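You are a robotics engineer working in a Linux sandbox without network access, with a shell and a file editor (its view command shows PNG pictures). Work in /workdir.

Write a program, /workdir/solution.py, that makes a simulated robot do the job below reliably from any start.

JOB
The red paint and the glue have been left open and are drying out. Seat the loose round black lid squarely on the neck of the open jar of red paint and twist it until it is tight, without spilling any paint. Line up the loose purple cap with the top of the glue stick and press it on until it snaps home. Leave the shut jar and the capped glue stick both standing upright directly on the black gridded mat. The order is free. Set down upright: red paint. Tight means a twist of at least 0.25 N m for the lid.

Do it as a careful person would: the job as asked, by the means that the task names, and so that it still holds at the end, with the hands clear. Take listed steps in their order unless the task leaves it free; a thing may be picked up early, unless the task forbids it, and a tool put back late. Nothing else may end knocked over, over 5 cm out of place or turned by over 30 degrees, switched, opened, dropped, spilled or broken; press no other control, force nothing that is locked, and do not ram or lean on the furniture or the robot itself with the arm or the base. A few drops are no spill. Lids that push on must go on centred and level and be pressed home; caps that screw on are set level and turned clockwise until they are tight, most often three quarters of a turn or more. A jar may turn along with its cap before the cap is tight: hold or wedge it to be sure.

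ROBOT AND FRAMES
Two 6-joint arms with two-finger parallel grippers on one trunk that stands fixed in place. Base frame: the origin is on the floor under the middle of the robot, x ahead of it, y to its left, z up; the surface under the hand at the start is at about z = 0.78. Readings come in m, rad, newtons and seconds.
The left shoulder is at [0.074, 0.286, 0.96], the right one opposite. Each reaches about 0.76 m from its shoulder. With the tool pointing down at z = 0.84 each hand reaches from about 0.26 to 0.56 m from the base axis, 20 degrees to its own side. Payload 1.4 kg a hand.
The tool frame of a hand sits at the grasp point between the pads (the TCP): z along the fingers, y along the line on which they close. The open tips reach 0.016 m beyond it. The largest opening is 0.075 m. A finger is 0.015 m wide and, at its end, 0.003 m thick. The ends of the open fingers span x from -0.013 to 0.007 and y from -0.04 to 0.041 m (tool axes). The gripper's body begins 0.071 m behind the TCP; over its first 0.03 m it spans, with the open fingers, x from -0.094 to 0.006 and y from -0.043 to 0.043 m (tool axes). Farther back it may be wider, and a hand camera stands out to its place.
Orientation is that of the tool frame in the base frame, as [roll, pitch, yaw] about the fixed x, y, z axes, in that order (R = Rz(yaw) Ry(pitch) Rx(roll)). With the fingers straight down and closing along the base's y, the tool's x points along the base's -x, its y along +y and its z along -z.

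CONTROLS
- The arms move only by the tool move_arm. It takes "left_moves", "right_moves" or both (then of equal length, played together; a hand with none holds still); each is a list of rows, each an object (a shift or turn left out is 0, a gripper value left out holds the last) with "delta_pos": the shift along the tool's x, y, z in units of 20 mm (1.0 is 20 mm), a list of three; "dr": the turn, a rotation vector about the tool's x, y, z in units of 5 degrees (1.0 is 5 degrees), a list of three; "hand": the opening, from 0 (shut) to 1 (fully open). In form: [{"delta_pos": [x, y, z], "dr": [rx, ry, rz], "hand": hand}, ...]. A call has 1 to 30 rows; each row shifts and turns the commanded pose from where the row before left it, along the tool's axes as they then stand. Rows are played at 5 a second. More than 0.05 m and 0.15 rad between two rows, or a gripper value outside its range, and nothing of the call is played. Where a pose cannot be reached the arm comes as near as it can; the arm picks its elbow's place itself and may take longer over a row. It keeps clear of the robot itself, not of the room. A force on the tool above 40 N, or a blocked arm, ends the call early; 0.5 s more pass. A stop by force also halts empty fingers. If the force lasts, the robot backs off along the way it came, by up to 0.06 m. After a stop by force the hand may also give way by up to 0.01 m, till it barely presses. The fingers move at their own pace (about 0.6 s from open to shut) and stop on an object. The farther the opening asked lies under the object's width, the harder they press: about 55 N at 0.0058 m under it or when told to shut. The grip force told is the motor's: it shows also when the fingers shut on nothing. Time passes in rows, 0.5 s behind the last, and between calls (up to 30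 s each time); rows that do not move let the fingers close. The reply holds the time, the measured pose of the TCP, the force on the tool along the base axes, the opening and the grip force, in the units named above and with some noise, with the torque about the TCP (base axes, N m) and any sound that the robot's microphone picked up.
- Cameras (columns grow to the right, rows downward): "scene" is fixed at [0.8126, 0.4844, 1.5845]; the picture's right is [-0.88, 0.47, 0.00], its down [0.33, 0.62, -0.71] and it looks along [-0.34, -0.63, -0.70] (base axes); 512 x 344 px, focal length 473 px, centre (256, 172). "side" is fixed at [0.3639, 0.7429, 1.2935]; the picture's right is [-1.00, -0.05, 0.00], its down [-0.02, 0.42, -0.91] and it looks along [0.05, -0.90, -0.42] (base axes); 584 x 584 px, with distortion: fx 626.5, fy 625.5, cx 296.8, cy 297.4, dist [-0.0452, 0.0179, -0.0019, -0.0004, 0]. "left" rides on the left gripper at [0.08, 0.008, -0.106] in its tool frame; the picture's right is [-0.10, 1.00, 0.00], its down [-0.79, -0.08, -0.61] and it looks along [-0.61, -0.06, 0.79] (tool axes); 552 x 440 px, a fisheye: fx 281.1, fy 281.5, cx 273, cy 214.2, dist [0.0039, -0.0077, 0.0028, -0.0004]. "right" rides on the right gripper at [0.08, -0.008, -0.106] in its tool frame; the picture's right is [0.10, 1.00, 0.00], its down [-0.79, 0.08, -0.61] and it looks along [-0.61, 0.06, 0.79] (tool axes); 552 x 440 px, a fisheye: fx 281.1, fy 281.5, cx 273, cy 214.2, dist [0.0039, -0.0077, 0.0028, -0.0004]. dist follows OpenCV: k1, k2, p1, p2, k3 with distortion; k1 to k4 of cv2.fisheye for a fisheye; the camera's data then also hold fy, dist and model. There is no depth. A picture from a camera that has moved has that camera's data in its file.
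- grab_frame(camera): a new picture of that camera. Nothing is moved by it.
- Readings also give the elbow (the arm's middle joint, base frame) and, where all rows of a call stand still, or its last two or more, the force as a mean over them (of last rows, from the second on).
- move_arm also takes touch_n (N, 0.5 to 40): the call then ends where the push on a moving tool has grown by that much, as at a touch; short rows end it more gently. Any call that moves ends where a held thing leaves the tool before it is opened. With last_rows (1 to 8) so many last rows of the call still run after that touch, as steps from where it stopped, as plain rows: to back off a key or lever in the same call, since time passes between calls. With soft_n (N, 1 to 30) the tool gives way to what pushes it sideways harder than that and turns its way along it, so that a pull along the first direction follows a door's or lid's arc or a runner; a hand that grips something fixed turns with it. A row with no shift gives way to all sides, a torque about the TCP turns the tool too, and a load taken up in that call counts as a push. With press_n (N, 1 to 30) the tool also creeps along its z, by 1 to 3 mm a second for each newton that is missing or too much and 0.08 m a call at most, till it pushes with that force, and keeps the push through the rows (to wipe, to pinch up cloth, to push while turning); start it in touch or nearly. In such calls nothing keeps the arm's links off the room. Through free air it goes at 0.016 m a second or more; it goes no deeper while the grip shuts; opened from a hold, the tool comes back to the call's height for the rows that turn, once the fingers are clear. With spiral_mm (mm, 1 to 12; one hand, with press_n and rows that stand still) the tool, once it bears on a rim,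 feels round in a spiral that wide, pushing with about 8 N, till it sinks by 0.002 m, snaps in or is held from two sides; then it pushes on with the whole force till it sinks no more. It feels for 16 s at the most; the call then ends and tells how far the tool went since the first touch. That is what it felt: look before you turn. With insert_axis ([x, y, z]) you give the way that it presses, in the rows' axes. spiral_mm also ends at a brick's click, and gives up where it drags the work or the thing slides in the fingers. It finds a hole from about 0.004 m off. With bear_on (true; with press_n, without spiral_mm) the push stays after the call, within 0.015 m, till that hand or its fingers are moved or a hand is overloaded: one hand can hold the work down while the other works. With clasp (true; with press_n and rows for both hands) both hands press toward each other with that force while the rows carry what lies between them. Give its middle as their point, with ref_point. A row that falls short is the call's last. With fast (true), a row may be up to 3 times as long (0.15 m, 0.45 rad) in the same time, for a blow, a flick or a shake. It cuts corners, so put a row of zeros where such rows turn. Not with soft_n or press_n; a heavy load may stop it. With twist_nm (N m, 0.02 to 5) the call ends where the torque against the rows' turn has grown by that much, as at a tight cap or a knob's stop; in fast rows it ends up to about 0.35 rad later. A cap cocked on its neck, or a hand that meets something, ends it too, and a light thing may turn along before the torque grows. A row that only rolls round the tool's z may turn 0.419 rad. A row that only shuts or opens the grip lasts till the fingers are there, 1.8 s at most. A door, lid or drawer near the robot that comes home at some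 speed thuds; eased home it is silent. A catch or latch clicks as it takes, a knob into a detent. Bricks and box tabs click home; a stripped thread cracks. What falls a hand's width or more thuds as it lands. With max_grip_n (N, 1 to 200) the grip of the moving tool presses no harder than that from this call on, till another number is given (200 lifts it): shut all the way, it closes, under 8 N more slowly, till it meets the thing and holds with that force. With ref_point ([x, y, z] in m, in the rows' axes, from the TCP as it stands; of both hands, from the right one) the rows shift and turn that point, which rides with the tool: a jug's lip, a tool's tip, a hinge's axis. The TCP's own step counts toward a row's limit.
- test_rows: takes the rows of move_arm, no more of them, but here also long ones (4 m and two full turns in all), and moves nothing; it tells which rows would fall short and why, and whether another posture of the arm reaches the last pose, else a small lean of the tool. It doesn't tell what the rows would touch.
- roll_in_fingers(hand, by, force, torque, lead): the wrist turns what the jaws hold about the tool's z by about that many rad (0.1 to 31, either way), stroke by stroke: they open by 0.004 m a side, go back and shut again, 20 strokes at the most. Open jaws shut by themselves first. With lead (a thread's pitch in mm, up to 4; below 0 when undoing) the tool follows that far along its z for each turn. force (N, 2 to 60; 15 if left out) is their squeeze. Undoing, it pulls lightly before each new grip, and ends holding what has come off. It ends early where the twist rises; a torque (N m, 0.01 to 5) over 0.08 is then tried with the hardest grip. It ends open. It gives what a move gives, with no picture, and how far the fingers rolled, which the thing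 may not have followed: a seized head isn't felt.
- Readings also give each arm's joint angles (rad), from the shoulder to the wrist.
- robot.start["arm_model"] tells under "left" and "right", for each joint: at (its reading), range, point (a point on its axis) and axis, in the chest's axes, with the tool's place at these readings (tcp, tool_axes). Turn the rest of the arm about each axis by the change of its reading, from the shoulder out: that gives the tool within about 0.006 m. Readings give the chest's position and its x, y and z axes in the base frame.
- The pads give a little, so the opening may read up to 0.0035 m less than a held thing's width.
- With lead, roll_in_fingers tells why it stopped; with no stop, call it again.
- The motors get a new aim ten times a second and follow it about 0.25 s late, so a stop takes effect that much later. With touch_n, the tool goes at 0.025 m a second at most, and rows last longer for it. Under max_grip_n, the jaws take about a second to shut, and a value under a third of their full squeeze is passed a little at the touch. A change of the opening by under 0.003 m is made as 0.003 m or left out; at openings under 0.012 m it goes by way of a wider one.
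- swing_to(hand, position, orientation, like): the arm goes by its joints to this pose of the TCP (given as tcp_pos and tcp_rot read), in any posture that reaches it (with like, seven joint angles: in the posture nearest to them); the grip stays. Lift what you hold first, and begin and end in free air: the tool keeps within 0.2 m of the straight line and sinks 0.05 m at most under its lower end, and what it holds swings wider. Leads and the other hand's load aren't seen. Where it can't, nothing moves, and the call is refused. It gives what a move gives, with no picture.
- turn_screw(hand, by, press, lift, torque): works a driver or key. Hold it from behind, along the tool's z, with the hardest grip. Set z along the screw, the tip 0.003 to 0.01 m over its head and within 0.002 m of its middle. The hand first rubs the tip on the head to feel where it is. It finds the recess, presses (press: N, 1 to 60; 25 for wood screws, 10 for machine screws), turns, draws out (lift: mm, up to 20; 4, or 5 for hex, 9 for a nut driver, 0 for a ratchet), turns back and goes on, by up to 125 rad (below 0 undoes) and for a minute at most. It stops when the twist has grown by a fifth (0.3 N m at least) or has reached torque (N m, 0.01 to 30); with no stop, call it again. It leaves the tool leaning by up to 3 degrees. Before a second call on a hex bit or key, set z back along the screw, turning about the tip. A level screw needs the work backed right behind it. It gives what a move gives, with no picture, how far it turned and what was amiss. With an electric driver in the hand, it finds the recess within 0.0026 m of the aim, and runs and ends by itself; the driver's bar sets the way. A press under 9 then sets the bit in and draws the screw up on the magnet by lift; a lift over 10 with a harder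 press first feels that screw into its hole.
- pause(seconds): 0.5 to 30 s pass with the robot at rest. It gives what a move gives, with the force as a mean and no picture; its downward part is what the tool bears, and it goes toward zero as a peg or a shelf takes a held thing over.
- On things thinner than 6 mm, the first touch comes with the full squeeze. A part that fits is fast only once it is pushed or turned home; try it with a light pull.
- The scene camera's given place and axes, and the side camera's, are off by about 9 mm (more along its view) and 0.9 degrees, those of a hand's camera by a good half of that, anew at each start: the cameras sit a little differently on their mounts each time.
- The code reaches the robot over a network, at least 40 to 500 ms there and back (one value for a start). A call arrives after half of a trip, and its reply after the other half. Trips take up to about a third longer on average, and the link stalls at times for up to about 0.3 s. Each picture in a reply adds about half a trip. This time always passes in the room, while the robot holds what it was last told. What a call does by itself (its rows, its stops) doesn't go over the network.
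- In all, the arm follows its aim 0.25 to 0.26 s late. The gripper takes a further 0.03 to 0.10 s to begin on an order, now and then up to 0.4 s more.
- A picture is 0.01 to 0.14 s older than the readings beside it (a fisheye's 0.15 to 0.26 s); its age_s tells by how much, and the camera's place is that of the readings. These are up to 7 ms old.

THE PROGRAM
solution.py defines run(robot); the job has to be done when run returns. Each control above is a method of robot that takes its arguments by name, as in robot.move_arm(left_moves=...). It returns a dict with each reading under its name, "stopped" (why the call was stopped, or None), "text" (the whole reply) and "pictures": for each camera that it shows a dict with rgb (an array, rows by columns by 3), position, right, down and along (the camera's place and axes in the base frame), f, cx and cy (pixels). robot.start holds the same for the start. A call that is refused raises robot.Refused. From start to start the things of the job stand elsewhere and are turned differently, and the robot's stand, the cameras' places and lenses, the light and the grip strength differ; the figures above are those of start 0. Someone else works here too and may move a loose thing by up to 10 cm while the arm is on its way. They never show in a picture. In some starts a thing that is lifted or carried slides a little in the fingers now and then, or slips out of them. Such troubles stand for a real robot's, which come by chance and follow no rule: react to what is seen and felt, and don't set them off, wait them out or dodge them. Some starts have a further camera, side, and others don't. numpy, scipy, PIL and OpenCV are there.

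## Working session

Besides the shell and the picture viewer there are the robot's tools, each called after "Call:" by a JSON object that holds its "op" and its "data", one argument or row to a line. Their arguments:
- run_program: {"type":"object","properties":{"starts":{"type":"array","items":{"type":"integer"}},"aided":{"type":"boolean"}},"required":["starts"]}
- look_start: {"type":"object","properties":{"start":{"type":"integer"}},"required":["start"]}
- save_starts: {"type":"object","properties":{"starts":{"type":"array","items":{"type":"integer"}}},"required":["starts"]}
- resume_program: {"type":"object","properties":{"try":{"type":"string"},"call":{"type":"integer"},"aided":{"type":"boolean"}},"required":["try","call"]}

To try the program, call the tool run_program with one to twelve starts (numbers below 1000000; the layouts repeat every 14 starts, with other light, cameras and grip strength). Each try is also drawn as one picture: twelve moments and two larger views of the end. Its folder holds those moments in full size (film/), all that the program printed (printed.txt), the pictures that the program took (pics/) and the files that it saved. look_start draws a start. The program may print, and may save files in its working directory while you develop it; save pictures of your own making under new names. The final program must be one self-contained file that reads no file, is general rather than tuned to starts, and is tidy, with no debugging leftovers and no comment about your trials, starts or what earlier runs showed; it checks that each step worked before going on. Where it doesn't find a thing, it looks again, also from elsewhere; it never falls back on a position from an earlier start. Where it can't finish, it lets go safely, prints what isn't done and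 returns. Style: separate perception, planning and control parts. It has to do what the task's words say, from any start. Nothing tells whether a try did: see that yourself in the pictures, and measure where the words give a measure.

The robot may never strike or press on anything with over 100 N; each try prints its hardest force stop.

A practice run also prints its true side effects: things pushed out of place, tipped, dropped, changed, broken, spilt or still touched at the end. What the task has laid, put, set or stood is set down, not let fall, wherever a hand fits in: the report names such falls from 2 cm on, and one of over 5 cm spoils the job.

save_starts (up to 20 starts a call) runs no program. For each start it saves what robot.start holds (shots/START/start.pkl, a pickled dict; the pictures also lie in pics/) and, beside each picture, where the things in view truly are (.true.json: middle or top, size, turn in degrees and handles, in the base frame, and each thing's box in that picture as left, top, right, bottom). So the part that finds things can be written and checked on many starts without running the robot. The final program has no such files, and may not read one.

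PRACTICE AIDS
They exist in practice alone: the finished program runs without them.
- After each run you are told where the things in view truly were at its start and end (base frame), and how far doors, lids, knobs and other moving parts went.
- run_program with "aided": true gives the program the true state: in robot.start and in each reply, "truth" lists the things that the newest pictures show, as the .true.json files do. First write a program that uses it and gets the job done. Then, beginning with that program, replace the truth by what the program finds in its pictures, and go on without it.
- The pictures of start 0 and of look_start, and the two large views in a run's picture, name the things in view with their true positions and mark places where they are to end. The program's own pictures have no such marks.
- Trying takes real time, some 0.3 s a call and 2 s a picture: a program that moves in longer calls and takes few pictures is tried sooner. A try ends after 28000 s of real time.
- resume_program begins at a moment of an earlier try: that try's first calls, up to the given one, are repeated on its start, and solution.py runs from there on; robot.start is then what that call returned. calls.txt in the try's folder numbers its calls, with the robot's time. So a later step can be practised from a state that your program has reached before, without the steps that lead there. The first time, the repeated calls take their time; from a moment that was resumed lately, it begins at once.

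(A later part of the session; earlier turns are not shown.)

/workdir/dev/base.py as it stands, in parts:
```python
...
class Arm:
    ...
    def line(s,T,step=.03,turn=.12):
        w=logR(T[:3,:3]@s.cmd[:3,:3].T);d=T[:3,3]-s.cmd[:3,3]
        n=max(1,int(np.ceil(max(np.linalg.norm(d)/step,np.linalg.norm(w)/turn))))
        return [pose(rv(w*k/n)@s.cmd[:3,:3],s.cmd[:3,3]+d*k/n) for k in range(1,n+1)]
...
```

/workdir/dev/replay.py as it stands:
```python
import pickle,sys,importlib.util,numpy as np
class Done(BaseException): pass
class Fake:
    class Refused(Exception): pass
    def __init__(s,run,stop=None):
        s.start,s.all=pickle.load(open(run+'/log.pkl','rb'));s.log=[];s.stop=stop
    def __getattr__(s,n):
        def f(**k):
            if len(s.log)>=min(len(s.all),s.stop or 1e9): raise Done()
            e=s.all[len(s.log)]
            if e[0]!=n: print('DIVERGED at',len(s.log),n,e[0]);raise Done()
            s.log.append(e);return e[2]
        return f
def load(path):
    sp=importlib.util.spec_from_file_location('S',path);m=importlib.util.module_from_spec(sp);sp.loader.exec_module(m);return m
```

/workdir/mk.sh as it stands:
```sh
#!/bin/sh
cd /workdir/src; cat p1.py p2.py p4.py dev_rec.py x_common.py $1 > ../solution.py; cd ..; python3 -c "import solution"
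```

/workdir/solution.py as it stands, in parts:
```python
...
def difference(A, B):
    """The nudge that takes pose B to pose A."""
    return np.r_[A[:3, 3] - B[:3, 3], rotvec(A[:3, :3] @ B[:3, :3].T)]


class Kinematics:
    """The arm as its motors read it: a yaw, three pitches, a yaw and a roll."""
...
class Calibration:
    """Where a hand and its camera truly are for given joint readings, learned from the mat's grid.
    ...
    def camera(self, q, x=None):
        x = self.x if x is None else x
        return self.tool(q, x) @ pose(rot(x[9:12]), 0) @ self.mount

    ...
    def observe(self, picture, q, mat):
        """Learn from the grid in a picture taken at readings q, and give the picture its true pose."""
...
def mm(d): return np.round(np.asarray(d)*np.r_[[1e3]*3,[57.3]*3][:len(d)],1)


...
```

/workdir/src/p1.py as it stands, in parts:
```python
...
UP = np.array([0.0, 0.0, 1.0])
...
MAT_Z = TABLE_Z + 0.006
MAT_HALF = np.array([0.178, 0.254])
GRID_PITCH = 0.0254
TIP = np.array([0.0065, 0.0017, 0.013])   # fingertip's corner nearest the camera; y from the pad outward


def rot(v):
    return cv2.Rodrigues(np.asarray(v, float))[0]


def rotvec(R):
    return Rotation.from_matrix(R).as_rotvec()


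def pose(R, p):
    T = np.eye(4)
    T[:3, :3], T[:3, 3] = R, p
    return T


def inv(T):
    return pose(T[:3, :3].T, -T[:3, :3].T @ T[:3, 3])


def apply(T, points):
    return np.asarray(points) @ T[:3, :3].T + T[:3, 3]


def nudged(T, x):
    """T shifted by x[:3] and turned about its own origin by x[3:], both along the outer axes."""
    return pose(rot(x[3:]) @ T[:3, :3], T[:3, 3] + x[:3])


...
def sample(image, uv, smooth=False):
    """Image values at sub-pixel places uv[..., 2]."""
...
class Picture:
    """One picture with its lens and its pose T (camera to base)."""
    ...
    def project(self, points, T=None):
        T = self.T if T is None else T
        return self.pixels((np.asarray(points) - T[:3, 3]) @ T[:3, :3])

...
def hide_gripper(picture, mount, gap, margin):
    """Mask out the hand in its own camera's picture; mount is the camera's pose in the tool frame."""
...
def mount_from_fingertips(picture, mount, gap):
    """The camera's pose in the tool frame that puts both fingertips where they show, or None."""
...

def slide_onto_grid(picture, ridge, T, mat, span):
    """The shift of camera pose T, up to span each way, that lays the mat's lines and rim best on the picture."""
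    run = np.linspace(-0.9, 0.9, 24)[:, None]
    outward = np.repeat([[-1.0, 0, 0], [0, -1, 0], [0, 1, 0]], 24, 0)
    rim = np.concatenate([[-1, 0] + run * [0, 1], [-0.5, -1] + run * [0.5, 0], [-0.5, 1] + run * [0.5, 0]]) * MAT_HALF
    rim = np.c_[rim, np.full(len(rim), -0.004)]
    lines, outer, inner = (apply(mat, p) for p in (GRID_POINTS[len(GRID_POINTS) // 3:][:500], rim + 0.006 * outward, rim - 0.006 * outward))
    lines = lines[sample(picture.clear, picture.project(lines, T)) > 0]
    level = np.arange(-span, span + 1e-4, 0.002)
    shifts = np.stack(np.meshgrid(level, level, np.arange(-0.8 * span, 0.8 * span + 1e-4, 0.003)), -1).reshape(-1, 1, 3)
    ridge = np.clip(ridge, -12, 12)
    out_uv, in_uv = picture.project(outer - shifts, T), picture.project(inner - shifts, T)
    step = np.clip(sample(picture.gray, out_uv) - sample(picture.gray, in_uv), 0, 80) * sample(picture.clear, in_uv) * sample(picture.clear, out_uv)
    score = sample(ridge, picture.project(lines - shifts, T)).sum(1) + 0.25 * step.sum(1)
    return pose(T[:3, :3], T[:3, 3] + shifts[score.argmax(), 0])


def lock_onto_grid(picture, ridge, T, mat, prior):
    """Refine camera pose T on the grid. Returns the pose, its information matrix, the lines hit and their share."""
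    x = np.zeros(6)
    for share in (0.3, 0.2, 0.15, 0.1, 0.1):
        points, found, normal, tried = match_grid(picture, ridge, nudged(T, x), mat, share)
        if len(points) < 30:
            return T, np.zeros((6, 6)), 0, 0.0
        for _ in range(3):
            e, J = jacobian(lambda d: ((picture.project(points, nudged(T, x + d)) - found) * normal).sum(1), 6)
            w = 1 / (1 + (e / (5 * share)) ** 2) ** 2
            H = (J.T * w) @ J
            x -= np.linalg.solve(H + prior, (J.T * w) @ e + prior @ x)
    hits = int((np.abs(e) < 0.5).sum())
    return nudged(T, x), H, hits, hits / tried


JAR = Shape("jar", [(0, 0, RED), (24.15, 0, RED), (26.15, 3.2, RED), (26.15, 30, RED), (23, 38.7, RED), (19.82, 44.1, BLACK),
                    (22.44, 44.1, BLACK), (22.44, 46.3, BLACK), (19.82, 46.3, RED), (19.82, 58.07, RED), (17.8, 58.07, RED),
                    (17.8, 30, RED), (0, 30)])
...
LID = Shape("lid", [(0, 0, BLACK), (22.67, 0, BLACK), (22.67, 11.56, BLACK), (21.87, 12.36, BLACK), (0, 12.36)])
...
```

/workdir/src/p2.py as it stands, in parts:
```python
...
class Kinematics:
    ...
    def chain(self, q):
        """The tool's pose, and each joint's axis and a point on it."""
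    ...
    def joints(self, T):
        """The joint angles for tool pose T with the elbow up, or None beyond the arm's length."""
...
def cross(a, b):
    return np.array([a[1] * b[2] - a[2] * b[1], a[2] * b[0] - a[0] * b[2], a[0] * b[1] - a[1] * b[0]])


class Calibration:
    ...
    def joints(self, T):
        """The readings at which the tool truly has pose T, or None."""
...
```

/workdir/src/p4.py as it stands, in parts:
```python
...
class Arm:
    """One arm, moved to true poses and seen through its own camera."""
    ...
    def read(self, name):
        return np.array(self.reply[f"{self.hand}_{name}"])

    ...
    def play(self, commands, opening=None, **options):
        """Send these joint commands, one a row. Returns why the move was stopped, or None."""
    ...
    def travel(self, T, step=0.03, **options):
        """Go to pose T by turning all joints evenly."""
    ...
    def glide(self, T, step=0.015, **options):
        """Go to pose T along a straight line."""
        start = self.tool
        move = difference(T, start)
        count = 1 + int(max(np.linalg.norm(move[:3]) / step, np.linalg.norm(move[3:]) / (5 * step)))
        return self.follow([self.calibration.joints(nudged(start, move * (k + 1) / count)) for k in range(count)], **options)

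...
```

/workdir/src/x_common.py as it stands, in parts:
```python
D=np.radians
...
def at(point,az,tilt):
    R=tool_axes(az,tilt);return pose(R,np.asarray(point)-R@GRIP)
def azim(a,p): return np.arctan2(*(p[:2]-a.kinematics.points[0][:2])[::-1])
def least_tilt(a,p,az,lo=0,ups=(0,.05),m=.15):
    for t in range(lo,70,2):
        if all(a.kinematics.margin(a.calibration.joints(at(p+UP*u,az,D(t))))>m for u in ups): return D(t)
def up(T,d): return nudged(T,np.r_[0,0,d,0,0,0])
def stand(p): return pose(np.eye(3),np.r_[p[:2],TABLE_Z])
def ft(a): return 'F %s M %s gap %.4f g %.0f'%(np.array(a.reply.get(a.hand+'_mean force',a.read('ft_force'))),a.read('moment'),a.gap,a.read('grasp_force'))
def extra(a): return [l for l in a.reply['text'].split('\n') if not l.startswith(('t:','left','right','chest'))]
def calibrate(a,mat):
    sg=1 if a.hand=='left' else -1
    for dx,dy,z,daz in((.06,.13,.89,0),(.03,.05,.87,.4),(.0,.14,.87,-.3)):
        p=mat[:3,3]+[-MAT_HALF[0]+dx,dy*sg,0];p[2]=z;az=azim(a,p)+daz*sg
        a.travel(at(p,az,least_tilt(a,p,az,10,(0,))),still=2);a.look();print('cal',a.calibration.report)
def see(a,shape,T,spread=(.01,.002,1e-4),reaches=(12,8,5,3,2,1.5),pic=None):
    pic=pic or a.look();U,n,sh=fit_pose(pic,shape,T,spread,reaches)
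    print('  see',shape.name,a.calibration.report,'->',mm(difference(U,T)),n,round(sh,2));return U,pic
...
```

```bash
cd /workdir; head -22 runs/009_start1/printed.txt; python3 - <<'E'
import pickle
st,log=pickle.load(open('/workdir/runs/009_start1/log.pkl','rb'))
for n,k,r in log[59:76]:
    if n=='move_arm': print(len(k['left_moves']),k.get('press_n'),r['t'],r['left_tcp_pos'],r['left_tcp_rot'],r['left_ft_force'],r['left_finger_gap'])
E
```

```text
    true lid [0.402, -0.007, 0.838] yaw -168.0 tilt 1
    true brick red paint jar [0.403, -0.008, 0.809] yaw 96.0 tilt 1
[-1.  -1.4  0.7 -0.1  0.1 -0.1]
regrip rel [ 0.9  2.  50.5] yaw 2 F [ 5.68 -5.23 -0.33] M [0.04 0.01 0.  ] gap 0.0443 g 58 []
    true lid [0.41, -0.006, 0.837] yaw -158.0 tilt 0
    true brick red paint jar [0.41, -0.006, 0.809] yaw 107.0 tilt 0
tw rel [-0.1  3.1 49.5] yaw -17 F [-0.3  0.4  7.7] M [-0.01  0.1   0.07] gap 0.0443 g 58 []
    true lid [0.409, -0.006, 0.837] yaw -177.0 tilt 1
    true brick red paint jar [0.409, -0.006, 0.809] yaw 97.0 tilt 1
tw rel [ 1.   4.2 48.4] yaw -37 F [-2.7  2.  13.8] M [0.02 0.24 0.14] gap 0.0443 g 58 []
    true lid [0.408, -0.006, 0.837] yaw 163.0 tilt 1
    true brick red paint jar [0.409, -0.007, 0.809] yaw 96.0 tilt 1
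tw rel [ 3.1  4.3 47.4] yaw -56 F [-0.1 -0.2 19.5] M [0.07 0.46 0.1 ] gap 0.0443 g 58 []
    true lid [0.409, -0.007, 0.837] yaw 144.0 tilt 1
    true brick red paint jar [0.409, -0.007, 0.809] yaw 95.0 tilt 1
tw rel [ 4.9  4.2 47.1] yaw -76 F [-3.1  1.4 22.1] M [0.06 0.53 0.06] gap 0.0443 g 58 []
    true lid [0.408, -0.007, 0.837] yaw 124.0 tilt 2
    true brick red paint jar [0.409, -0.007, 0.809] yaw 94.0 tilt 2
[ 1.   1.4  7.1  0.5 -0.1 -0.2]
regrip rel [-5.1  4.7 43. ] yaw 4 F [ 1.1  -0.46 -0.23] M [ 0.04 -0.05 -0.03] gap 0.0392 g 58 []
    true lid [0.423, -0.009, 0.839] yaw 118.0 tilt 0
    true brick red paint jar [0.422, -0.009, 0.811] yaw 88.0 tilt 0
3 None 79.8 [0.406, -0.0064, 0.8311] [-3.14, 0.098, 1.265] [-0.6, -0.4, 0.9] 0.0564
20 None 84.5 [0.4047, -0.0008, 0.8248] [3.102, 0.096, 2.655] [4.1, -4.4, -0.4] 0.0564
3 None 85.9 [0.4046, -0.0012, 0.8394] [3.1, 0.105, 2.665] [0.1, -0.2, -2.5] 0.0564
3 None 87.2 [0.4057, -0.0023, 0.8468] [3.105, 0.115, 2.67] [0.2, -0.5, -1.4] 0.0564
3 None 88.5 [0.4065, -0.0033, 0.852] [3.108, 0.126, 2.674] [3.8, -3.5, -1.8] 0.0564
2 None 90.3 [0.4063, -0.003, 0.8524] [3.109, 0.131, 2.675] [5.1, -4.3, -0.2] 0.0443
4 25 92.2 [0.4059, -0.0024, 0.8515] [3.115, 0.138, 2.344] [-0.3, 0.4, 7.7] 0.0443
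4 25 94.0 [0.4072, -0.0022, 0.8505] [3.105, 0.141, 1.998] [-2.7, 2.0, 13.8] 0.0443
4 25 96.0 [0.4094, -0.0028, 0.8496] [3.105, 0.145, 1.656] [-0.1, -0.2, 19.5] 0.0443
4 25 97.8 [0.4109, -0.0037, 0.8493] [3.098, 0.143, 1.308] [-3.1, 1.4, 22.1] 0.0443
3 None 99.4 [0.4066, 0.0004, 0.7988] [-3.138, 0.114, 1.305] [1.5, 0.0, 5.4] 0.0559
20 None 104.1 [0.392, 0.0229, 0.8019] [3.025, 0.056, 2.656] [-2.2, 4.4, 4.0] 0.0559
```

```bash
cd /workdir/src; cat > x4.py <<'E'


def main(robot):
    th={t['name']:t for t in robot.start['truth']}
    mat=pose(np.eye(3),np.r_[th['glass craft mat']['centre'][:2],MAT_Z]);rng=np.random.default_rng(0)
    for h,p in(('left',[.36,.25,.79]),('right',[.40,-.32,.79])):
        a=Arm(robot,h,mat);p=np.array(p);k=a.kinematics
        a.travel(at(p+UP*.06,0,D(12)),opening=0.);a.glide(at(p,0,D(12)),still=2);q0=k.joints(at(p-UP*.015,0,D(12)))
        rows=[]
        for i in range(26):
            f=min(6+4*i,18) if i<5 else rng.uniform(12,24)
            T,ax,pt=k.chain(a.q);J=np.vstack([np.cross(ax,T[:3,3]-pt).T,ax.T])
            w=np.r_[rng.normal(0,2.5,2)*(i>4),-f,0,0,0]
            c=q0+J.T@w/np.array([150,150,150,60,60,60])
            a.play(list(np.linspace(a.command,c,4)[1:])+[c]*3)
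            if a.reply['stopped']: print(a.reply['stopped']);break
            T,ax,pt=k.chain(a.q);J=np.vstack([np.cross(ax,T[:3,3]-pt).T,ax.T])
            W=np.r_[a.read('mean force'),a.read('moment')];rows.append(np.r_[c-a.q,-J.T@W,W,T[:3,3]])
        rows=np.array(rows);np.save(h+'.npy',rows)
        for j in range(6):
            c=np.polyfit(rows[:,j],rows[:,6+j],1);print(h,j,c,'res %.3f'%np.std(np.polyval(c,rows[:,j])-rows[:,6+j]),'range',rows[:,6+j].min().round(2),rows[:,6+j].max().round(2))
        a.play(list(np.linspace(a.command,k.joints(at(p+UP*.06,0,D(12))),10)))
E
../mk.sh x4.py
```

```text
(no output)
```

Call:
{"op": "run_program", "data": {
  "starts": [1,2],
  "aided": true
}}

```text
start 1: the program ran to its end; ended at 114 s after 58 calls; force stops 0; side effects: none; picture: runs/010_start1/film.png
truly, at the start (base frame, m): brick red paint jar middle [0.403, -0.006, 0.809], turned 116.0 degrees; glass craft mat top [0.645, -0.05, 0.786], turned -90.0 degrees; glue stick middle [0.426, -0.149, 0.82], turned -133.0 degrees; glue stick cap middle [0.38, -0.2, 0.793], turned -90.0 degrees; lid middle [0.38, 0.15, 0.786], turned -90.0 degrees; brown crayon twist knob middle [0.497, -0.194, 0.794], turned to 1260.0 degrees (shut 0.0, open 1260.0); brown crayon middle [0.529, -0.154, 0.794], turned -129.0 degrees; brown crayon stick middle [0.563, -0.112, 0.794], slid to 0.028 (shut 0.0, open 0.028); wet paste panel middle [0.52, -0.375, 0.782], turned -96.0 degrees; brown crayon cap middle [0.63, -0.24, 0.806], turned -90.0 degrees; glazed brick panel middle [0.525, 0.28, 0.782], turned -85.0 degrees; glass craft mat middle [0.645, -0.05, 0.783], turned -90.0 degrees; ruined brick wall panel middle [0.663, -0.095, 0.79], turned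 -104.0 degrees
truly, at the end (base frame, m): brick red paint jar middle [0.403, -0.006, 0.809], turned 116.0 degrees; glass craft mat top [0.645, -0.05, 0.786], turned -90.0 degrees; glue stick middle [0.426, -0.149, 0.82], turned -133.0 degrees; lid middle [0.38, 0.15, 0.786], turned -90.0 degrees; glue stick cap middle [0.38, -0.2, 0.793], turned -90.0 degrees; wet paste panel middle [0.52, -0.375, 0.782], turned -96.0 degrees; brown crayon twist knob middle [0.497, -0.194, 0.794], turned to 1260.0 degrees (shut 0.0, open 1260.0); glazed brick panel middle [0.525, 0.28, 0.782], turned -85.0 degrees; brown crayon middle [0.529, -0.154, 0.794], turned -129.0 degrees; blank grey board middle [0.515, 0.43, 0.781], turned -93.0 degrees; brown crayon cap middle [0.63, -0.24, 0.806], turned -90.0 degrees; brown crayon stick middle [0.563, -0.112, 0.794], slid to 0.028 (shut 0.0, open 0.028); backing board middle [0.62, 0.295, 0.781], turned -94.0 degrees; blank grey board middle [0.605, 0.435, 0.781], turned -86.0 degrees; powdered panel middle [0.7, -0.38, 0.782], turned -82.0 degrees; heat tool middle [0.599, -0.574, 0.807], turned -102.0 degrees
truly, parts that move: brown crayon twist knob turns from 0 (shut) to 1260 (open) degrees: 1260 at the start, 1260 to 1260 on the way, 1260 at the end; brown crayon stick slides from 0 (shut) to 28 (open) mm: 28 at the start, 28 to 28 on the way, 28 at the end; white crayon twist knob turns from 0 (shut) to 1260 (open) degrees: 630 at the start, 630 to 630 on the way, 630 at the end; black crayon twist knob turns from 0 (shut) to 1260 (open) degrees: 630 at the start, 630 to 630 on the way, 630 at the end; green crayon twist knob turns from 0 (shut) to 1260 (open) degrees: 630 at the start, 630 to 630 on the way, 630 at the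 end
left 0 [55.42  0.09] res 0.189 range -0.3 0.76
left 1 [77.36  0.08] res 0.242 range 3.8 6.31
left 2 [76.86 -0.18] res 0.564 range 0.81 3.84
left 3 [30.32  1.2 ] res 0.208 range -1.46 -0.22
left 4 [11.49 -0.04] res 0.083 range -0.25 0.24
left 5 [11.5   0.01] res 0.046 range -0.09 0.12
right 0 [75.59  0.03] res 0.140 range -0.13 0.73
right 1 [68.06  0.56] res 0.317 range 3.92 6.71
right 2 [68.56  0.3 ] res 0.465 range 1.57 4.42
right 3 [14.98  0.17] res 0.266 range -1.02 0.12
right 4 [14.15 -0.03] res 0.051 range -0.26 0.12
right 5 [10.81  0.  ] res 0.033 range -0.05 0.11

start 2: the program crashed; ended at 0 s after 0 calls; force stops 0; side effects: none; picture: runs/010_start2/film.png
truly, at the start (base frame, m): brick red paint jar middle [0.353, 0.047, 0.809], turned -171.0 degrees; glass craft mat top [0.695, -0.05, 0.786], turned -90.0 degrees; glue stick middle [0.423, -0.16, 0.82], turned 68.0 degrees; glue stick cap middle [0.43, -0.2, 0.793], turned -90.0 degrees; lid middle [0.43, 0.15, 0.786], turned -90.0 degrees; brown crayon twist knob middle [0.547, -0.194, 0.794], turned to 1260.0 degrees (shut 0.0, open 1260.0); brown crayon middle [0.579, -0.154, 0.794], turned -129.0 degrees; brown crayon stick middle [0.613, -0.112, 0.794], slid to 0.028 (shut 0.0, open 0.028); wet paste panel middle [0.57, -0.375, 0.782], turned -96.0 degrees; glazed brick panel middle [0.575, 0.28, 0.782], turned -85.0 degrees; brown crayon cap middle [0.68, -0.24, 0.806], turned -90.0 degrees
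truly, at the end (base frame, m): brick red paint jar middle [0.353, 0.047, 0.809], turned -171.0 degrees; glass craft mat top [0.695, -0.05, 0.786], turned -90.0 degrees; glue stick middle [0.423, -0.16, 0.82], turned 68.0 degrees; glue stick cap middle [0.43, -0.2, 0.793], turned -90.0 degrees; lid middle [0.43, 0.15, 0.786], turned -90.0 degrees; brown crayon twist knob middle [0.547, -0.194, 0.794], turned to 1260.0 degrees (shut 0.0, open 1260.0); brown crayon middle [0.579, -0.154, 0.794], turned -129.0 degrees; brown crayon stick middle [0.613, -0.112, 0.794], slid to 0.028 (shut 0.0, open 0.028); wet paste panel middle [0.57, -0.375, 0.782], turned -96.0 degrees; glazed brick panel middle [0.575, 0.28, 0.782], turned -85.0 degrees; brown crayon cap middle [0.68, -0.24, 0.806], turned -90.0 degrees
truly, parts that move: brown crayon twist knob turns from 0 (shut) to 1260 (open) degrees: 1260 at the start, 1260 to 1260 on the way, 1260 at the end; brown crayon stick slides from 0 (shut) to 28 (open) mm: 28 at the start, 28 to 28 on the way, 28 at the end
Traceback (most recent call last):
  File "solution.py", line 700, in run
    try: main(R)
         ~~~~^^^
  File "solution.py", line 733, in main
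    mat=pose(np.eye(3),np.r_[th['glass craft mat']['centre'][:2],MAT_Z]);rng=np.random.default_rng(0)
                             ~~~~~~~~~~~~~~~~~~~~~^^^^^^^^^^
KeyError: 'centre'
```

```bash
cd /workdir; python3 - <<'E'
import numpy as np
np.set_printoptions(precision=2,suppress=True,linewidth=220)
for h in('left','right'):
    r=np.load(f'runs/010_start1/{h}.npy')
    for x in r[::2]: print((x[:6]*1e3).round(0),x[6:12],x[12:18],(x[18:]*1e3).round(1))
    print('ratio',(r[:,6:12]*r[:,:6]).sum(0)/(r[:,:6]**2).sum(0))
    for j in range(6):
        d=np.diff(r[:,[j,6+j]],axis=0);print(j,(d[:,0]@d[:,1])/(d[:,0]@d[:,0]),end='; ')
    print()
E
```

```text
[ -2.  51.  19. -52.  -0.  -2.] [ 0.1   3.8   1.99 -0.44  0.02  0.03] [-1.87  0.69 14.73 -0.05  0.06 -0.01] [358.9 249.5 795.2]
[ -1.  62.  34. -58.   0.  -3.] [-0.02  4.65  1.92 -0.9   0.07 -0.01] [-4.13  0.54 18.77 -0.03 -0.02  0.03] [358.7 249.7 795. ]
[ -3.  70.  38. -57.   0.  -3.] [ 0.08  5.26  2.56 -0.72  0.04  0.02] [-3.3   0.8  20.54 -0.05  0.    0.01] [358.5 249.2 794.9]
[  2.  63.  39. -46.  -3.   0.] [ 0.12  5.09  2.97 -0.29 -0.01  0.02] [-1.58  0.68 18.87 -0.03 -0.02  0.  ] [358.6 249.  795.1]
[  1.  69.  39. -52.  19.  -1.] [-0.3   5.42  3.12 -0.38  0.24 -0.09] [-2.   -0.83 20.35  0.    0.03  0.05] [358.9 251.1 794.8]
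[  7.  68.  42. -53.   4.   3.] [ 0.5   5.27  2.78 -0.57 -0.07  0.06] [-2.35  2.1  20.25 -0.15  0.04 -0.01] [358.5 249.2 795. ]
[  0.  67.  40. -57.  14.   1.] [ 0.14  5.34  3.26 -0.22  0.04 -0.  ] [-1.11  0.62 19.64 -0.06  0.03  0.01] [358.6 249.7 795. ]
[ -4.  76.  42. -64.  20.  -1.] [-0.15  5.84  2.84 -0.81  0.21  0.01] [-3.73  0.2  22.84 -0.08  0.02 -0.02] [358.6 250.3 794.8]
[  3.  63.  37. -63.   7.   1.] [ 0.29  5.28  3.19 -0.24 -0.01  0.02] [-1.09  1.15 19.46 -0.1   0.04  0.  ] [358.8 249.3 794.9]
[  6.  76.  39. -60.   2.   2.] [ 0.76  6.09  3.7  -0.3  -0.25  0.12] [-0.97  2.81 22.62 -0.11  0.09 -0.03] [358.4 248.9 794.7]
[ -4.  58.  35. -65.  11.  -3.] [ 0.1   4.68  2.05 -0.8   0.11 -0.02] [-3.71  0.85 18.55 -0.12 -0.03  0.03] [359.  249.2 795.1]
[ -0.  51.  32. -87.   5.   1.] [ 0.25  4.03  0.81 -1.46 -0.   -0.01] [-6.2   1.66 17.77 -0.08 -0.03  0.07] [359.4 248.8 795.2]
[  8.  76.  40. -68.  -6.   3.] [ 0.74  5.85  2.59 -0.97 -0.19  0.08] [-4.2   3.14 23.18 -0.16 -0.03  0.02] [358.6 248.3 795.1]
ratio [60.63 78.57 72.13 10.87  9.28 10.51]
0 65.4923563161795; 1 78.60863553040384; 2 128.70043687897396; 3 36.504333076453975; 4 17.05311908367308; 5 16.810163246994197; 
[  1.  48.  23. -50.  -1.   2.] [-0.12  4.04  2.74  0.03  0.01  0.  ] [ 0.92  0.28 12.99 -0.02  0.28  0.01] [ 400.2 -320.8  796.3]
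[  1.  64.  33. -48.  -2.   1.] [ 0.03  4.94  2.88 -0.27  0.02  0.  ] [-0.59 -0.08 16.43  0.06  0.23  0.01] [ 399.9 -320.6  795.6]
[  1.  70.  40. -49.   0.  -0.] [ 0.06  5.21  2.33 -0.81  0.    0.02] [-3.09 -0.09 18.39  0.06  0.17  0.03] [ 399.8 -320.5  795.2]
[ -2.  62.  19. -55.   3.  -2.] [ 0.04  4.41  2.06 -0.64  0.02 -0.01] [-2.32  0.02 15.54  0.06  0.19  0.  ] [ 400.2 -320.8  795.7]
[  1.  86.  49. -35.  -0.  -1.] [ 0.14  6.56  3.73 -0.39  0.   -0.01] [-1.19 -0.33 21.86  0.09  0.24  0.  ] [ 399.6 -319.6  794.8]
[  2.  77.  44. -29.  -2.  -0.] [ 0.2   6.14  4.11  0.12 -0.05  0.05] [ 0.98 -0.77 19.45  0.08  0.26  0.04] [ 399.7 -319.5  795.3]
[ -1.  75.  42. -31.   7.   0.] [ 0.04  5.68  3.4  -0.2   0.03 -0.  ] [-0.43 -0.13 18.64  0.07  0.22  0.01] [ 399.5 -320.9  795.2]
[  3.  80.  35. -42.   4.   1.] [ 0.05  5.3   2.35 -0.81 -0.02 -0.01] [-3.31  0.05 18.71  0.01  0.14  0.  ] [ 399.4 -320.5  795.3]
[  6.  78.  39. -53.   2.   3.] [ 0.47  5.68  2.92 -0.63 -0.13 -0.03] [-2.05 -1.11 19.6   0.09  0.27 -0.05] [ 400.  -319.3  795.1]
[  0.  71.  42. -32.   6.   2.] [ 0.18  5.51  3.13 -0.33  0.02 -0.01] [-1.02 -0.48 18.35  0.12  0.2   0.  ] [ 399.5 -320.   795.4]
[ -0.  76.  44. -35.  11.  -2.] [-0.07  5.7   3.03 -0.5   0.12 -0.05] [-1.72  0.35 19.33  0.09  0.2  -0.01] [ 399.6 -321.5  795.1]
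[  6.  70.  38. -60.  -9.   2.] [ 0.73  5.61  2.91 -0.61 -0.26  0.11] [-1.95 -2.16 19.28  0.13  0.27  0.04] [ 400.4 -319.   795.4]
[  3.  63.  28. -49.   1.   2.] [-0.02  4.87  2.55 -0.49  0.05 -0.01] [-1.57  0.13 16.67  0.05  0.22  0.01] [ 400.1 -319.9  795.5]
ratio [81.16 75.71 76.1  11.24 12.9  11.88]
0 71.32411860573515; 1 71.60008207954125; 2 60.59270906456632; 3 15.346308111119944; 4 15.905992051339785; 5 14.027268859067158; 
```

```bash
cd /workdir/src; python3 - <<'E'
s=open('p1.py').read()
old=s[s.index('def slide_onto_grid'):s.index('def lock_onto_grid')]
new='''def slide_onto_grid(picture, ridge, T, mat, span):
    """The shift of camera pose T, up to span each way, that lays the mat's lines and rim best on the picture."""
    places = [np.arange(-half - 0.05, half + 0.05, 0.001) for half in MAT_HALF]
    plane = np.stack(np.meshgrid(*places, [0.0], indexing="ij"), -1)[:, :, 0]
    uv = picture.project(apply(mat, plane), T)
    eye = apply(inv(mat), T[:3, 3])
    seen = sample(picture.clear, uv) * (np.linalg.norm(plane - eye, axis=-1) < 3 * eye[2])
    lines, gray = np.clip(sample(ridge, uv), -15, 15).astype(np.float32), sample(picture.gray, uv)
    rises, shifts = np.arange(-span, span, 0.001), np.arange(-span, span, 0.0005)
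    scale = (eye[2] / (eye[2] + rises))[:, None, None]
    scores = []
    for axis in (0, 1):
        def profile(image):
            return image.sum(1 - axis)

        def at(values, spots):
            shown = eye[axis] + (np.asarray(spots) - eye[axis] - shifts[:, None]) * scale
            return np.interp(shown, places[axis], values).sum(-1)

        solid = cv2.erode(lines, np.ones((1, 7) if axis == 0 else (7, 1)))
        count = GRID_CELLS[axis] // 2
        score = at(profile(np.maximum(solid, 0) * seen), np.arange(-count, count + 1) * GRID_PITCH)
        for side in (-1, 1):
            outer, inner = (np.roll(np.where(seen > 0.9, gray, np.nan), -k * side, axis) for k in (6, -6))
            score += 0.15 * at(profile(np.nan_to_num(np.clip(outer - inner, 0, 80))), [side * MAT_HALF[axis]])
        scores.append(score)
    best = (scores[0].max(1) + scores[1].max(1)).argmax()
    shift = [shifts[scores[0][best].argmax()], shifts[scores[1][best].argmax()], rises[best]]
    return pose(T[:3, :3], T[:3, 3] + mat[:3, :3] @ shift)


'''
s=s.replace(old,new).replace("GRID_PITCH = 0.0254\n","GRID_PITCH = 0.0254\nGRID_CELLS = (12, 18)\n")
open('p1.py','w').write(s)
E
cat > p4.py <<'E'


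# ---------------------------------------------------------------- control

class Arm:
    """One arm, moved to true poses and seen through its own camera."""

    STIFFNESS = np.array([80.0, 80, 80, 10, 10, 10])    # N m per rad
    TRAIL = np.array([3, 8, 7, 5, 4, 4]) * 1e-3         # how far each joint stays behind its command, rad

    def __init__(self, robot, hand, mat):
        self.robot, self.hand, self.mat = robot, hand, mat
        self.kinematics = Kinematics(robot.start, hand)
        self.take_in(robot.start)
        self.command = self.q.copy()
        picture = Picture(robot.start["pictures"][hand])
        self.given_mount = inv(self.reading) @ picture.T
        self.mounts = []
        self.calibration = Calibration(self.kinematics, self.given_mount)
        self.find_mount(picture)

    def take_in(self, reply):
        self.reply = reply
        self.reading = pose(Rotation.from_euler("xyz", self.read("tcp_rot")).as_matrix(), self.read("tcp_pos"))
        self.q = self.kinematics.joints(self.reading)
        self.gap = float(self.read("finger_gap"))

    def read(self, name):
        return np.array(self.reply[f"{self.hand}_{name}"])

    @property
    def tool(self):
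        return self.calibration.tool(self.q)

    def find_mount(self, picture):
        mount = mount_from_fingertips(picture, self.given_mount, self.gap) if self.gap > 0.06 else None
        if mount is not None:
            self.mounts.append(mount)
            places = np.array([m[:3, 3] for m in self.mounts])
            self.calibration.mount = self.mounts[np.linalg.norm(places - np.median(places, 0), axis=1).argmin()]

    def look(self):
        picture = Picture(self.robot.grab_frame(camera=self.hand)["pictures"][self.hand])
        self.find_mount(picture)
        hide_gripper(picture, self.calibration.mount, self.gap, 3 if self.mounts else 15)
        picture.locked = self.calibration.observe(picture, self.q, self.mat)
        return picture

    def play(self, commands, opening=None, **options):
        """Send these joint commands, one a row. Returns why the move was stopped, or None."""
        for first in range(0, len(commands), 30):
            rows, last = [], self.kinematics.tool(self.command)
            for self.command in commands[first:first + 30]:
                aim = self.kinematics.tool(self.command)
                step, last = inv(last) @ aim, aim
                rows.append({"delta_pos": (step[:3, 3] / 0.02).tolist(), "dr": (np.degrees(rotvec(step[:3, :3])) / 5).tolist()})
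                if opening is not None:
                    rows[-1]["hand"] = opening
            self.take_in(self.robot.move_arm(**{self.hand + "_moves": rows}, **options))
            if self.reply["stopped"] or "out of reach" in self.reply["text"]:
                self.command = self.q.copy()
                return self.reply["stopped"] or "out of reach"
        return None

    def follow(self, path, still=1, **options):
        """Move through these joint readings, leading each joint by what it trails."""
        path = np.array([self.q] + list(path))
        lead = self.TRAIL * np.tanh((path[1:] - path[np.maximum(np.arange(len(path) - 1) - 2, 0)]) / 0.004)
        commands = list(path[1:] + lead)
        return self.play(commands + commands[-1:] * still, **options)

    def travel(self, T, step=0.03, **options):
        """Go to pose T by turning all joints evenly."""
        goal = self.calibration.joints(T)
        for count in range(2, 200):
            path = self.q + (goal - self.q) * (1 - np.cos(np.linspace(0, np.pi, count + 1)))[:, None] / 2
            tools = [self.kinematics.tool(q) for q in path]
            moves = np.array([difference(a, b) for a, b in zip(tools[1:], tools)])
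            if np.linalg.norm(moves[:, :3], axis=1).max() < step and np.linalg.norm(moves[:, 3:], axis=1).max() < 4 * step:
                return self.follow(path[1:], **options)

    def glide(self, T, step=0.015, **options):
        """Go to pose T along a straight line."""
        start = self.tool
        move = difference(T, start)
        count = 2 + int(1.5 * max(np.linalg.norm(move[:3]) / step, np.linalg.norm(move[3:]) / (5 * step)))
        parts = (1 - np.cos(np.linspace(0, np.pi, count + 1)[1:])) / 2
        return self.follow([self.calibration.joints(nudged(start, move * part)) for part in parts], **options)

    def settle(self, T, tolerance=0.0006, tries=6):
        """Creep up on pose T until the readings are there."""
        goal = self.calibration.joints(T)
        for _ in range(tries):
            miss = difference(T, self.tool)
            if np.hypot(miss[0], miss[1]) < tolerance and abs(miss[2]) < 2 * tolerance and np.linalg.norm(miss[3:]) < 0.012:
                break
            self.play([self.command + 0.6 * (goal - self.q)] * 3)
        return difference(T, self.tool)

    def twist_rates(self, q, point):
        """How a point on the tool moves and turns with each joint."""
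        _, axes, points = self.kinematics.chain(q)
        correction = self.calibration.tool(q) @ inv(self.kinematics.tool(q))
        axes, points = axes @ correction[:3, :3].T, apply(correction, points)
        return np.vstack([np.cross(axes, point - points).T, axes.T])

    def loaded(self, q, point, force, torque=0.0):
        """The command with which the soft joints, held at q, push the point down and twist it clockwise."""
        return q + self.twist_rates(q, point).T @ [0, 0, -force, 0, 0, -torque] / self.STIFFNESS

    def bear(self, point, force, rows=5, still=2):
        goal = self.loaded(self.q, point, force)
        return self.play(list(np.linspace(self.command, goal, rows + 1)[1:]) + [goal] * still)

    def wrench(self, point):
        return np.linalg.solve(self.twist_rates(self.q, point).T, self.STIFFNESS * (self.command - self.q))
E
cat >> x_common.py <<'E'
def getmat(th):
    m=th['glass craft mat'];return pose(np.eye(3),np.r_[m.get('centre',m.get('top'))[:2],MAT_Z])
def about(T,p,ang): return pose(rot([0,0,ang]),p)@pose(np.eye(3),-p)@T
E
cat > x5.py <<'E'


def main(robot):
    th={t['name']:t for t in robot.start['truth']};mat=getmat(th)
    a=Arm(robot,'left',mat);b=Arm(robot,'right',mat)
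    b.travel(at([.33,-.36,1.0],0,0))
    calibrate(a,mat)
    lid=stand(th['lid']['centre']);jar=stand(th['brick red paint jar']['centre'])
    top=jar[:3,3]+UP*.06;tilt=max(least_tilt(a,top,azim(a,top)+d,6,(0,.03)) for d in(-.7,0,.7));print('tilt',np.degrees(tilt))
    az=azim(a,lid[:3,3])
    a.travel(at(lid[:3,3]+UP*.04,az,tilt),still=2);lid,_=see(a,LID,lid)
    T=at(lid[:3,3]+UP*.011,az,tilt);a.glide(up(T,.003),step=.008);print(mm(difference(T,a.tool)),mm(a.settle(T,.001)));lid,_=see(a,LID,lid);print(ft(a))
    a.play([a.command]*6,0.0)
    held=inv(a.tool)@lid
    a.glide(up(a.tool,.075),still=2);lid,_=see(a,LID,a.tool@held,(.003,.003,.02),(5,3,2,1.5));held=inv(a.tool)@lid
    az2=azim(a,top)+.7
    def over(h): return pose(rot([0,0,az2-az]),jar[:3,3]+UP*h)@inv(held)
    a.travel(over(.075),still=2)
    for h in(.066,.062):
        pic=a.look();jar,_=see(a,JAR,jar,pic=pic);lid,_=see(a,LID,a.tool@held,(.002,.002,.02),(3,2,1.5),pic)
        T=over(h);a.glide(T,step=.005);print(mm(difference(T,a.tool)),mm(a.settle(T)),ft(a))
    def rep(tag,look=True):
        L=a.tool@held
        print(tag,len(robot.log),'rel',mm(L[:3,3]-jar[:3,3]),'yaw %.0f'%np.degrees(np.arctan2(L[1,0],L[0,0])),ft(a),'W',a.wrench(L[:3,3]),*extra(a),end=' ')
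        if look:
            t={t['name']:t for t in robot.grab_frame(camera='scene')['truth']}
            for n in('lid','brick red paint jar'):
                if n in t: print('|',t[n]['centre'],t[n]['yaw'],t[n]['tilt'],end='')
        print()
    rep('hover');a.glide(over(.049),step=.002);rep('down')
    for k in range(5):
        c=(a.tool@held)[:3,3];a.bear(c,30);rep('bear')
        for i in range(4):
            c=(a.tool@held)[:3,3];T=a.tool
            C=[a.loaded(a.calibration.joints(about(T,c,-D(d))),c,30,.15) for d in(5,10,15,20)]
            a.play(C);rep('tw',i%2==1 or k>2)
            if a.reply['stopped']: return
        c=(a.tool@held)[:3,3];a.bear(c,0);rep('free',False);jar,_=see(a,JAR,jar);c=jar[:3,3]
        a.play([a.command]*2,.85)
        T=a.tool;a.follow([a.calibration.joints(about(T,c,d)) for d in np.linspace(0,D(76),14)[1:]]);rep('back',False)
        T=at(c+UP*.0605,az2,tilt);a.settle(T,.001);a.play([a.command]*2,0.0);held=inv(a.tool)@pose(np.eye(3),c+UP*.05)
E
../mk.sh x5.py; cd ..; python3 - <<'E'
import sys,time;sys.path.insert(0,'dev')
from replay import *
S=load('solution.py');np.set_printoptions(precision=1,suppress=True)
F=Fake('runs/007_start1');mat=S.getmat({t['name']:t for t in F.start['truth']})
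for i in(2,4,6):
    a=S.Arm(F,'left',mat);a.take_in(F.all[i-1][2]);F.log=F.all[:i];t=time.time();a.look();print(a.calibration.report,time.time()-t)
E
```

```text
(np.float64(47.5), 754, 0.8, True, array([-2.5, -4.2, -7. , -2.1, -0.1,  3. ])) 0.12300705909729004
(np.float64(48.5), 710, 0.75, True, array([-0.6, -3.5, -6.5, -2.1,  0.2,  3.2])) 0.10891246795654297
(np.float64(45.7), 420, 0.74, True, array([-5.6, -4. , -9.1, -1.5, -0.1,  3.4])) 0.09353113174438477
```

Call:
{"op": "run_program", "data": {
  "starts": [1],
  "aided": true
}}

```text
start 1: the program ran to its end; ended at 173 s after 125 calls; force stops 0; side effects: paint red/cap is still touched; picture: runs/011_start1/film.png
truly, at the start (base frame, m): brick red paint jar middle [0.403, -0.006, 0.809], turned 116.0 degrees; glass craft mat top [0.645, -0.05, 0.786], turned -90.0 degrees; glue stick middle [0.426, -0.149, 0.82], turned -133.0 degrees; glue stick cap middle [0.38, -0.2, 0.793], turned -90.0 degrees; lid middle [0.38, 0.15, 0.786], turned -90.0 degrees; brown crayon twist knob middle [0.497, -0.194, 0.794], turned to 1260.0 degrees (shut 0.0, open 1260.0); brown crayon middle [0.529, -0.154, 0.794], turned -129.0 degrees; brown crayon stick middle [0.563, -0.112, 0.794], slid to 0.028 (shut 0.0, open 0.028); wet paste panel middle [0.52, -0.375, 0.782], turned -96.0 degrees; brown crayon cap middle [0.63, -0.24, 0.806], turned -90.0 degrees; glazed brick panel middle [0.525, 0.28, 0.782], turned -85.0 degrees; glass craft mat middle [0.645, -0.05, 0.783], turned -90.0 degrees; ruined brick wall panel middle [0.663, -0.095, 0.79], turned -104.0 degrees
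truly, at the end (base frame, m): brick red paint jar middle [0.406, 0.007, 0.809], turned -21.0 degrees; glass craft mat top [0.645, -0.05, 0.786], turned -90.0 degrees; glue stick middle [0.426, -0.149, 0.82], turned -133.0 degrees; lid middle [0.406, 0.007, 0.835], turned -94.0 degrees; brown crayon stick middle [0.563, -0.112, 0.794], slid to 0.028 (shut 0.0, open 0.028); brown crayon middle [0.529, -0.154, 0.794], turned -129.0 degrees; glue stick cap middle [0.38, -0.2, 0.793], turned -90.0 degrees; brown crayon twist knob middle [0.497, -0.194, 0.794], turned to 1260.0 degrees (shut 0.0, open 1260.0); glass craft mat middle [0.645, -0.05, 0.783], turned -90.0 degrees; ruined brick wall panel middle [0.663, -0.095, 0.79], turned -104.0 degrees; wet paste panel middle [0.52, -0.375, 0.782], turned -96.0 degrees; glazed brick panel middle [0.525, 0.28, 0.782], turned -85.0 degrees; brown crayon cap middle [0.63, -0.24, 0.806], turned -90.0 degrees; backing board middle [0.62, 0.295, 0.781], turned -94.0 degrees; weathered brick panel middle [0.765, 0.11, 0.788], turned -86.0 degrees; practice brick panel middle [0.778, -0.03, 0.788], turned -93.0 degrees
truly, parts that move: brown crayon twist knob turns from 0 (shut) to 1260 (open) degrees: 1260 at the start, 1260 to 1260 on the way, 1260 at the end; brown crayon stick slides from 0 (shut) to 28 (open) mm: 28 at the start, 28 to 28 on the way, 28 at the end; heat tool switch slides from 0 (shut) to 14 (open) mm: -0 at the start, -0 to -0 on the way, -0 at the end; white crayon twist knob turns from 0 (shut) to 1260 (open) degrees: 630 at the start, 630 to 630 on the way, 630 at the end
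 -0.32] | [0.403, -0.004, 0.835] 38.0 0| [0.403, -0.004, 0.809] 110.0 0
tw 94 rel [-5.4  4.  40.6] yaw -38 F [-1.8  1.5 29.2] M [-0.2  -0.11  0.29] gap 0.0443 g 57 W [  9.42  -8.26 -27.2    2.13   2.48  -0.33] | [0.404, -0.002, 0.835] 19.0 0| [0.404, -0.002, 0.809] 92.0 0
tw 96 rel [-4.8  4.7 40.2] yaw -57 F [-1.1  0.4 29.9] M [-0.18 -0.1   0.28] gap 0.0443 g 58 W [ -0.62  -0.8  -29.84   0.19  -0.13  -0.3 ] | [0.405, -0.002, 0.835] 0.0 0| [0.405, -0.002, 0.809] 73.0 0
tw 98 rel [-4.9  5.7 40.2] yaw -76 F [-0.5 -0.2 29.5] M [-0.13 -0.08  0.18] gap 0.0443 g 58 W [  4.94  -5.16 -28.57   1.33   1.33  -0.25] | [0.405, -0.001, 0.835] -19.0 0| [0.405, -0.001, 0.809] 55.0 0
free 100 rel [-0.1  4.2 49.5] yaw -76 F [ 3.11 -2.46  3.77] M [ 0.03  0.01 -0.01] gap 0.0443 g 58 W [-0.91  0.08 -3.1  -0.03 -0.18 -0.01] 
  see jar (np.float64(2.0), 432, 0.62, True, array([-0.4, -0.1,  1. ,  0.2, -0.2, -0. ])) -> [ 1.2  4.1 -0.2 -0.  -0.   0. ] 101 0.45
back 103 rel [-3.8 -2.4 41.8] yaw 0 F [ 4.3 -3.8 -0.8] M [-0.09  0.01 -0.04] gap 0.0643 g 0 W [-13.52  10.44  -1.46  -2.67  -3.57   0.35] 
bear 107 rel [-3.5  2.7 44. ] yaw -0 F [-0.92  0.62 27.29] M [-0.29 -0.15 -0.05] gap 0.0443 g 58 W [  8.47  -5.5  -25.96   1.55   2.25  -0.1 ] | [0.403, 0.001, 0.835] -19.0 0| [0.403, 0.001, 0.809] 54.0 0
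tw 109 rel [-4.2  3.2 42.5] yaw -19 F [ 2.3  0.3 30.1] M [-0.15  0.01  0.28] gap 0.0443 g 58 W [  4.48  -4.3  -28.17   1.13   1.19  -0.35] | [0.405, 0.003, 0.835] -37.0 0| [0.405, 0.003, 0.809] 36.0 0
tw 111 rel [-5.9  5.1 40.3] yaw -38 F [-1.2  1.4 28.4] M [-0.18 -0.12  0.18] gap 0.0443 g 58 W [  6.7   -5.76 -27.52   1.51   1.78  -0.33] | [0.404, 0.004, 0.835] -56.0 0| [0.404, 0.004, 0.809] 17.0 0
tw 113 rel [-5.2  5.8 40.2] yaw -56 F [ 0.2  0.8 28.8] M [-0.14 -0.14  0.23] gap 0.0443 g 59 W [ -4.18   1.9  -30.86  -0.52  -1.06  -0.34] | [0.405, 0.005, 0.835] -75.0 0| [0.405, 0.005, 0.809] -1.0 0
tw 115 rel [-5.   6.7 40.2] yaw -75 F [-1.3  2.  29.8] M [-0.21 -0.09  0.19] gap 0.0443 g 58 W [  1.15  -1.89 -29.59   0.47   0.33  -0.27] | [0.406, 0.006, 0.835] -94.0 0| [0.406, 0.006, 0.809] -20.0 0
free 117 rel [ 0.6  5.5 49.5] yaw -75 F [ 3.68 -3.21  4.03] M [0.06 0.09 0.  ] gap 0.0443 g 58 W [-0.82 -0.47 -3.01  0.11 -0.14 -0.01] 
  see jar (np.float64(2.0), 432, 0.61, True, array([-0.6, -0.2,  0.7,  0.1, -0.1, -0.1])) -> [ 1.1  6.9  0.4 -0.  -0.  -0. ] 100 0.45
back 120 rel [-3.4 -2.5 38. ] yaw 1 F [ 4.8 -4.2 -1.2] M [ 0.06 -0.02 -0.03] gap 0.0632 g 0 W [-2.1   1.84  1.94 -0.38 -0.58  0.09]
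```

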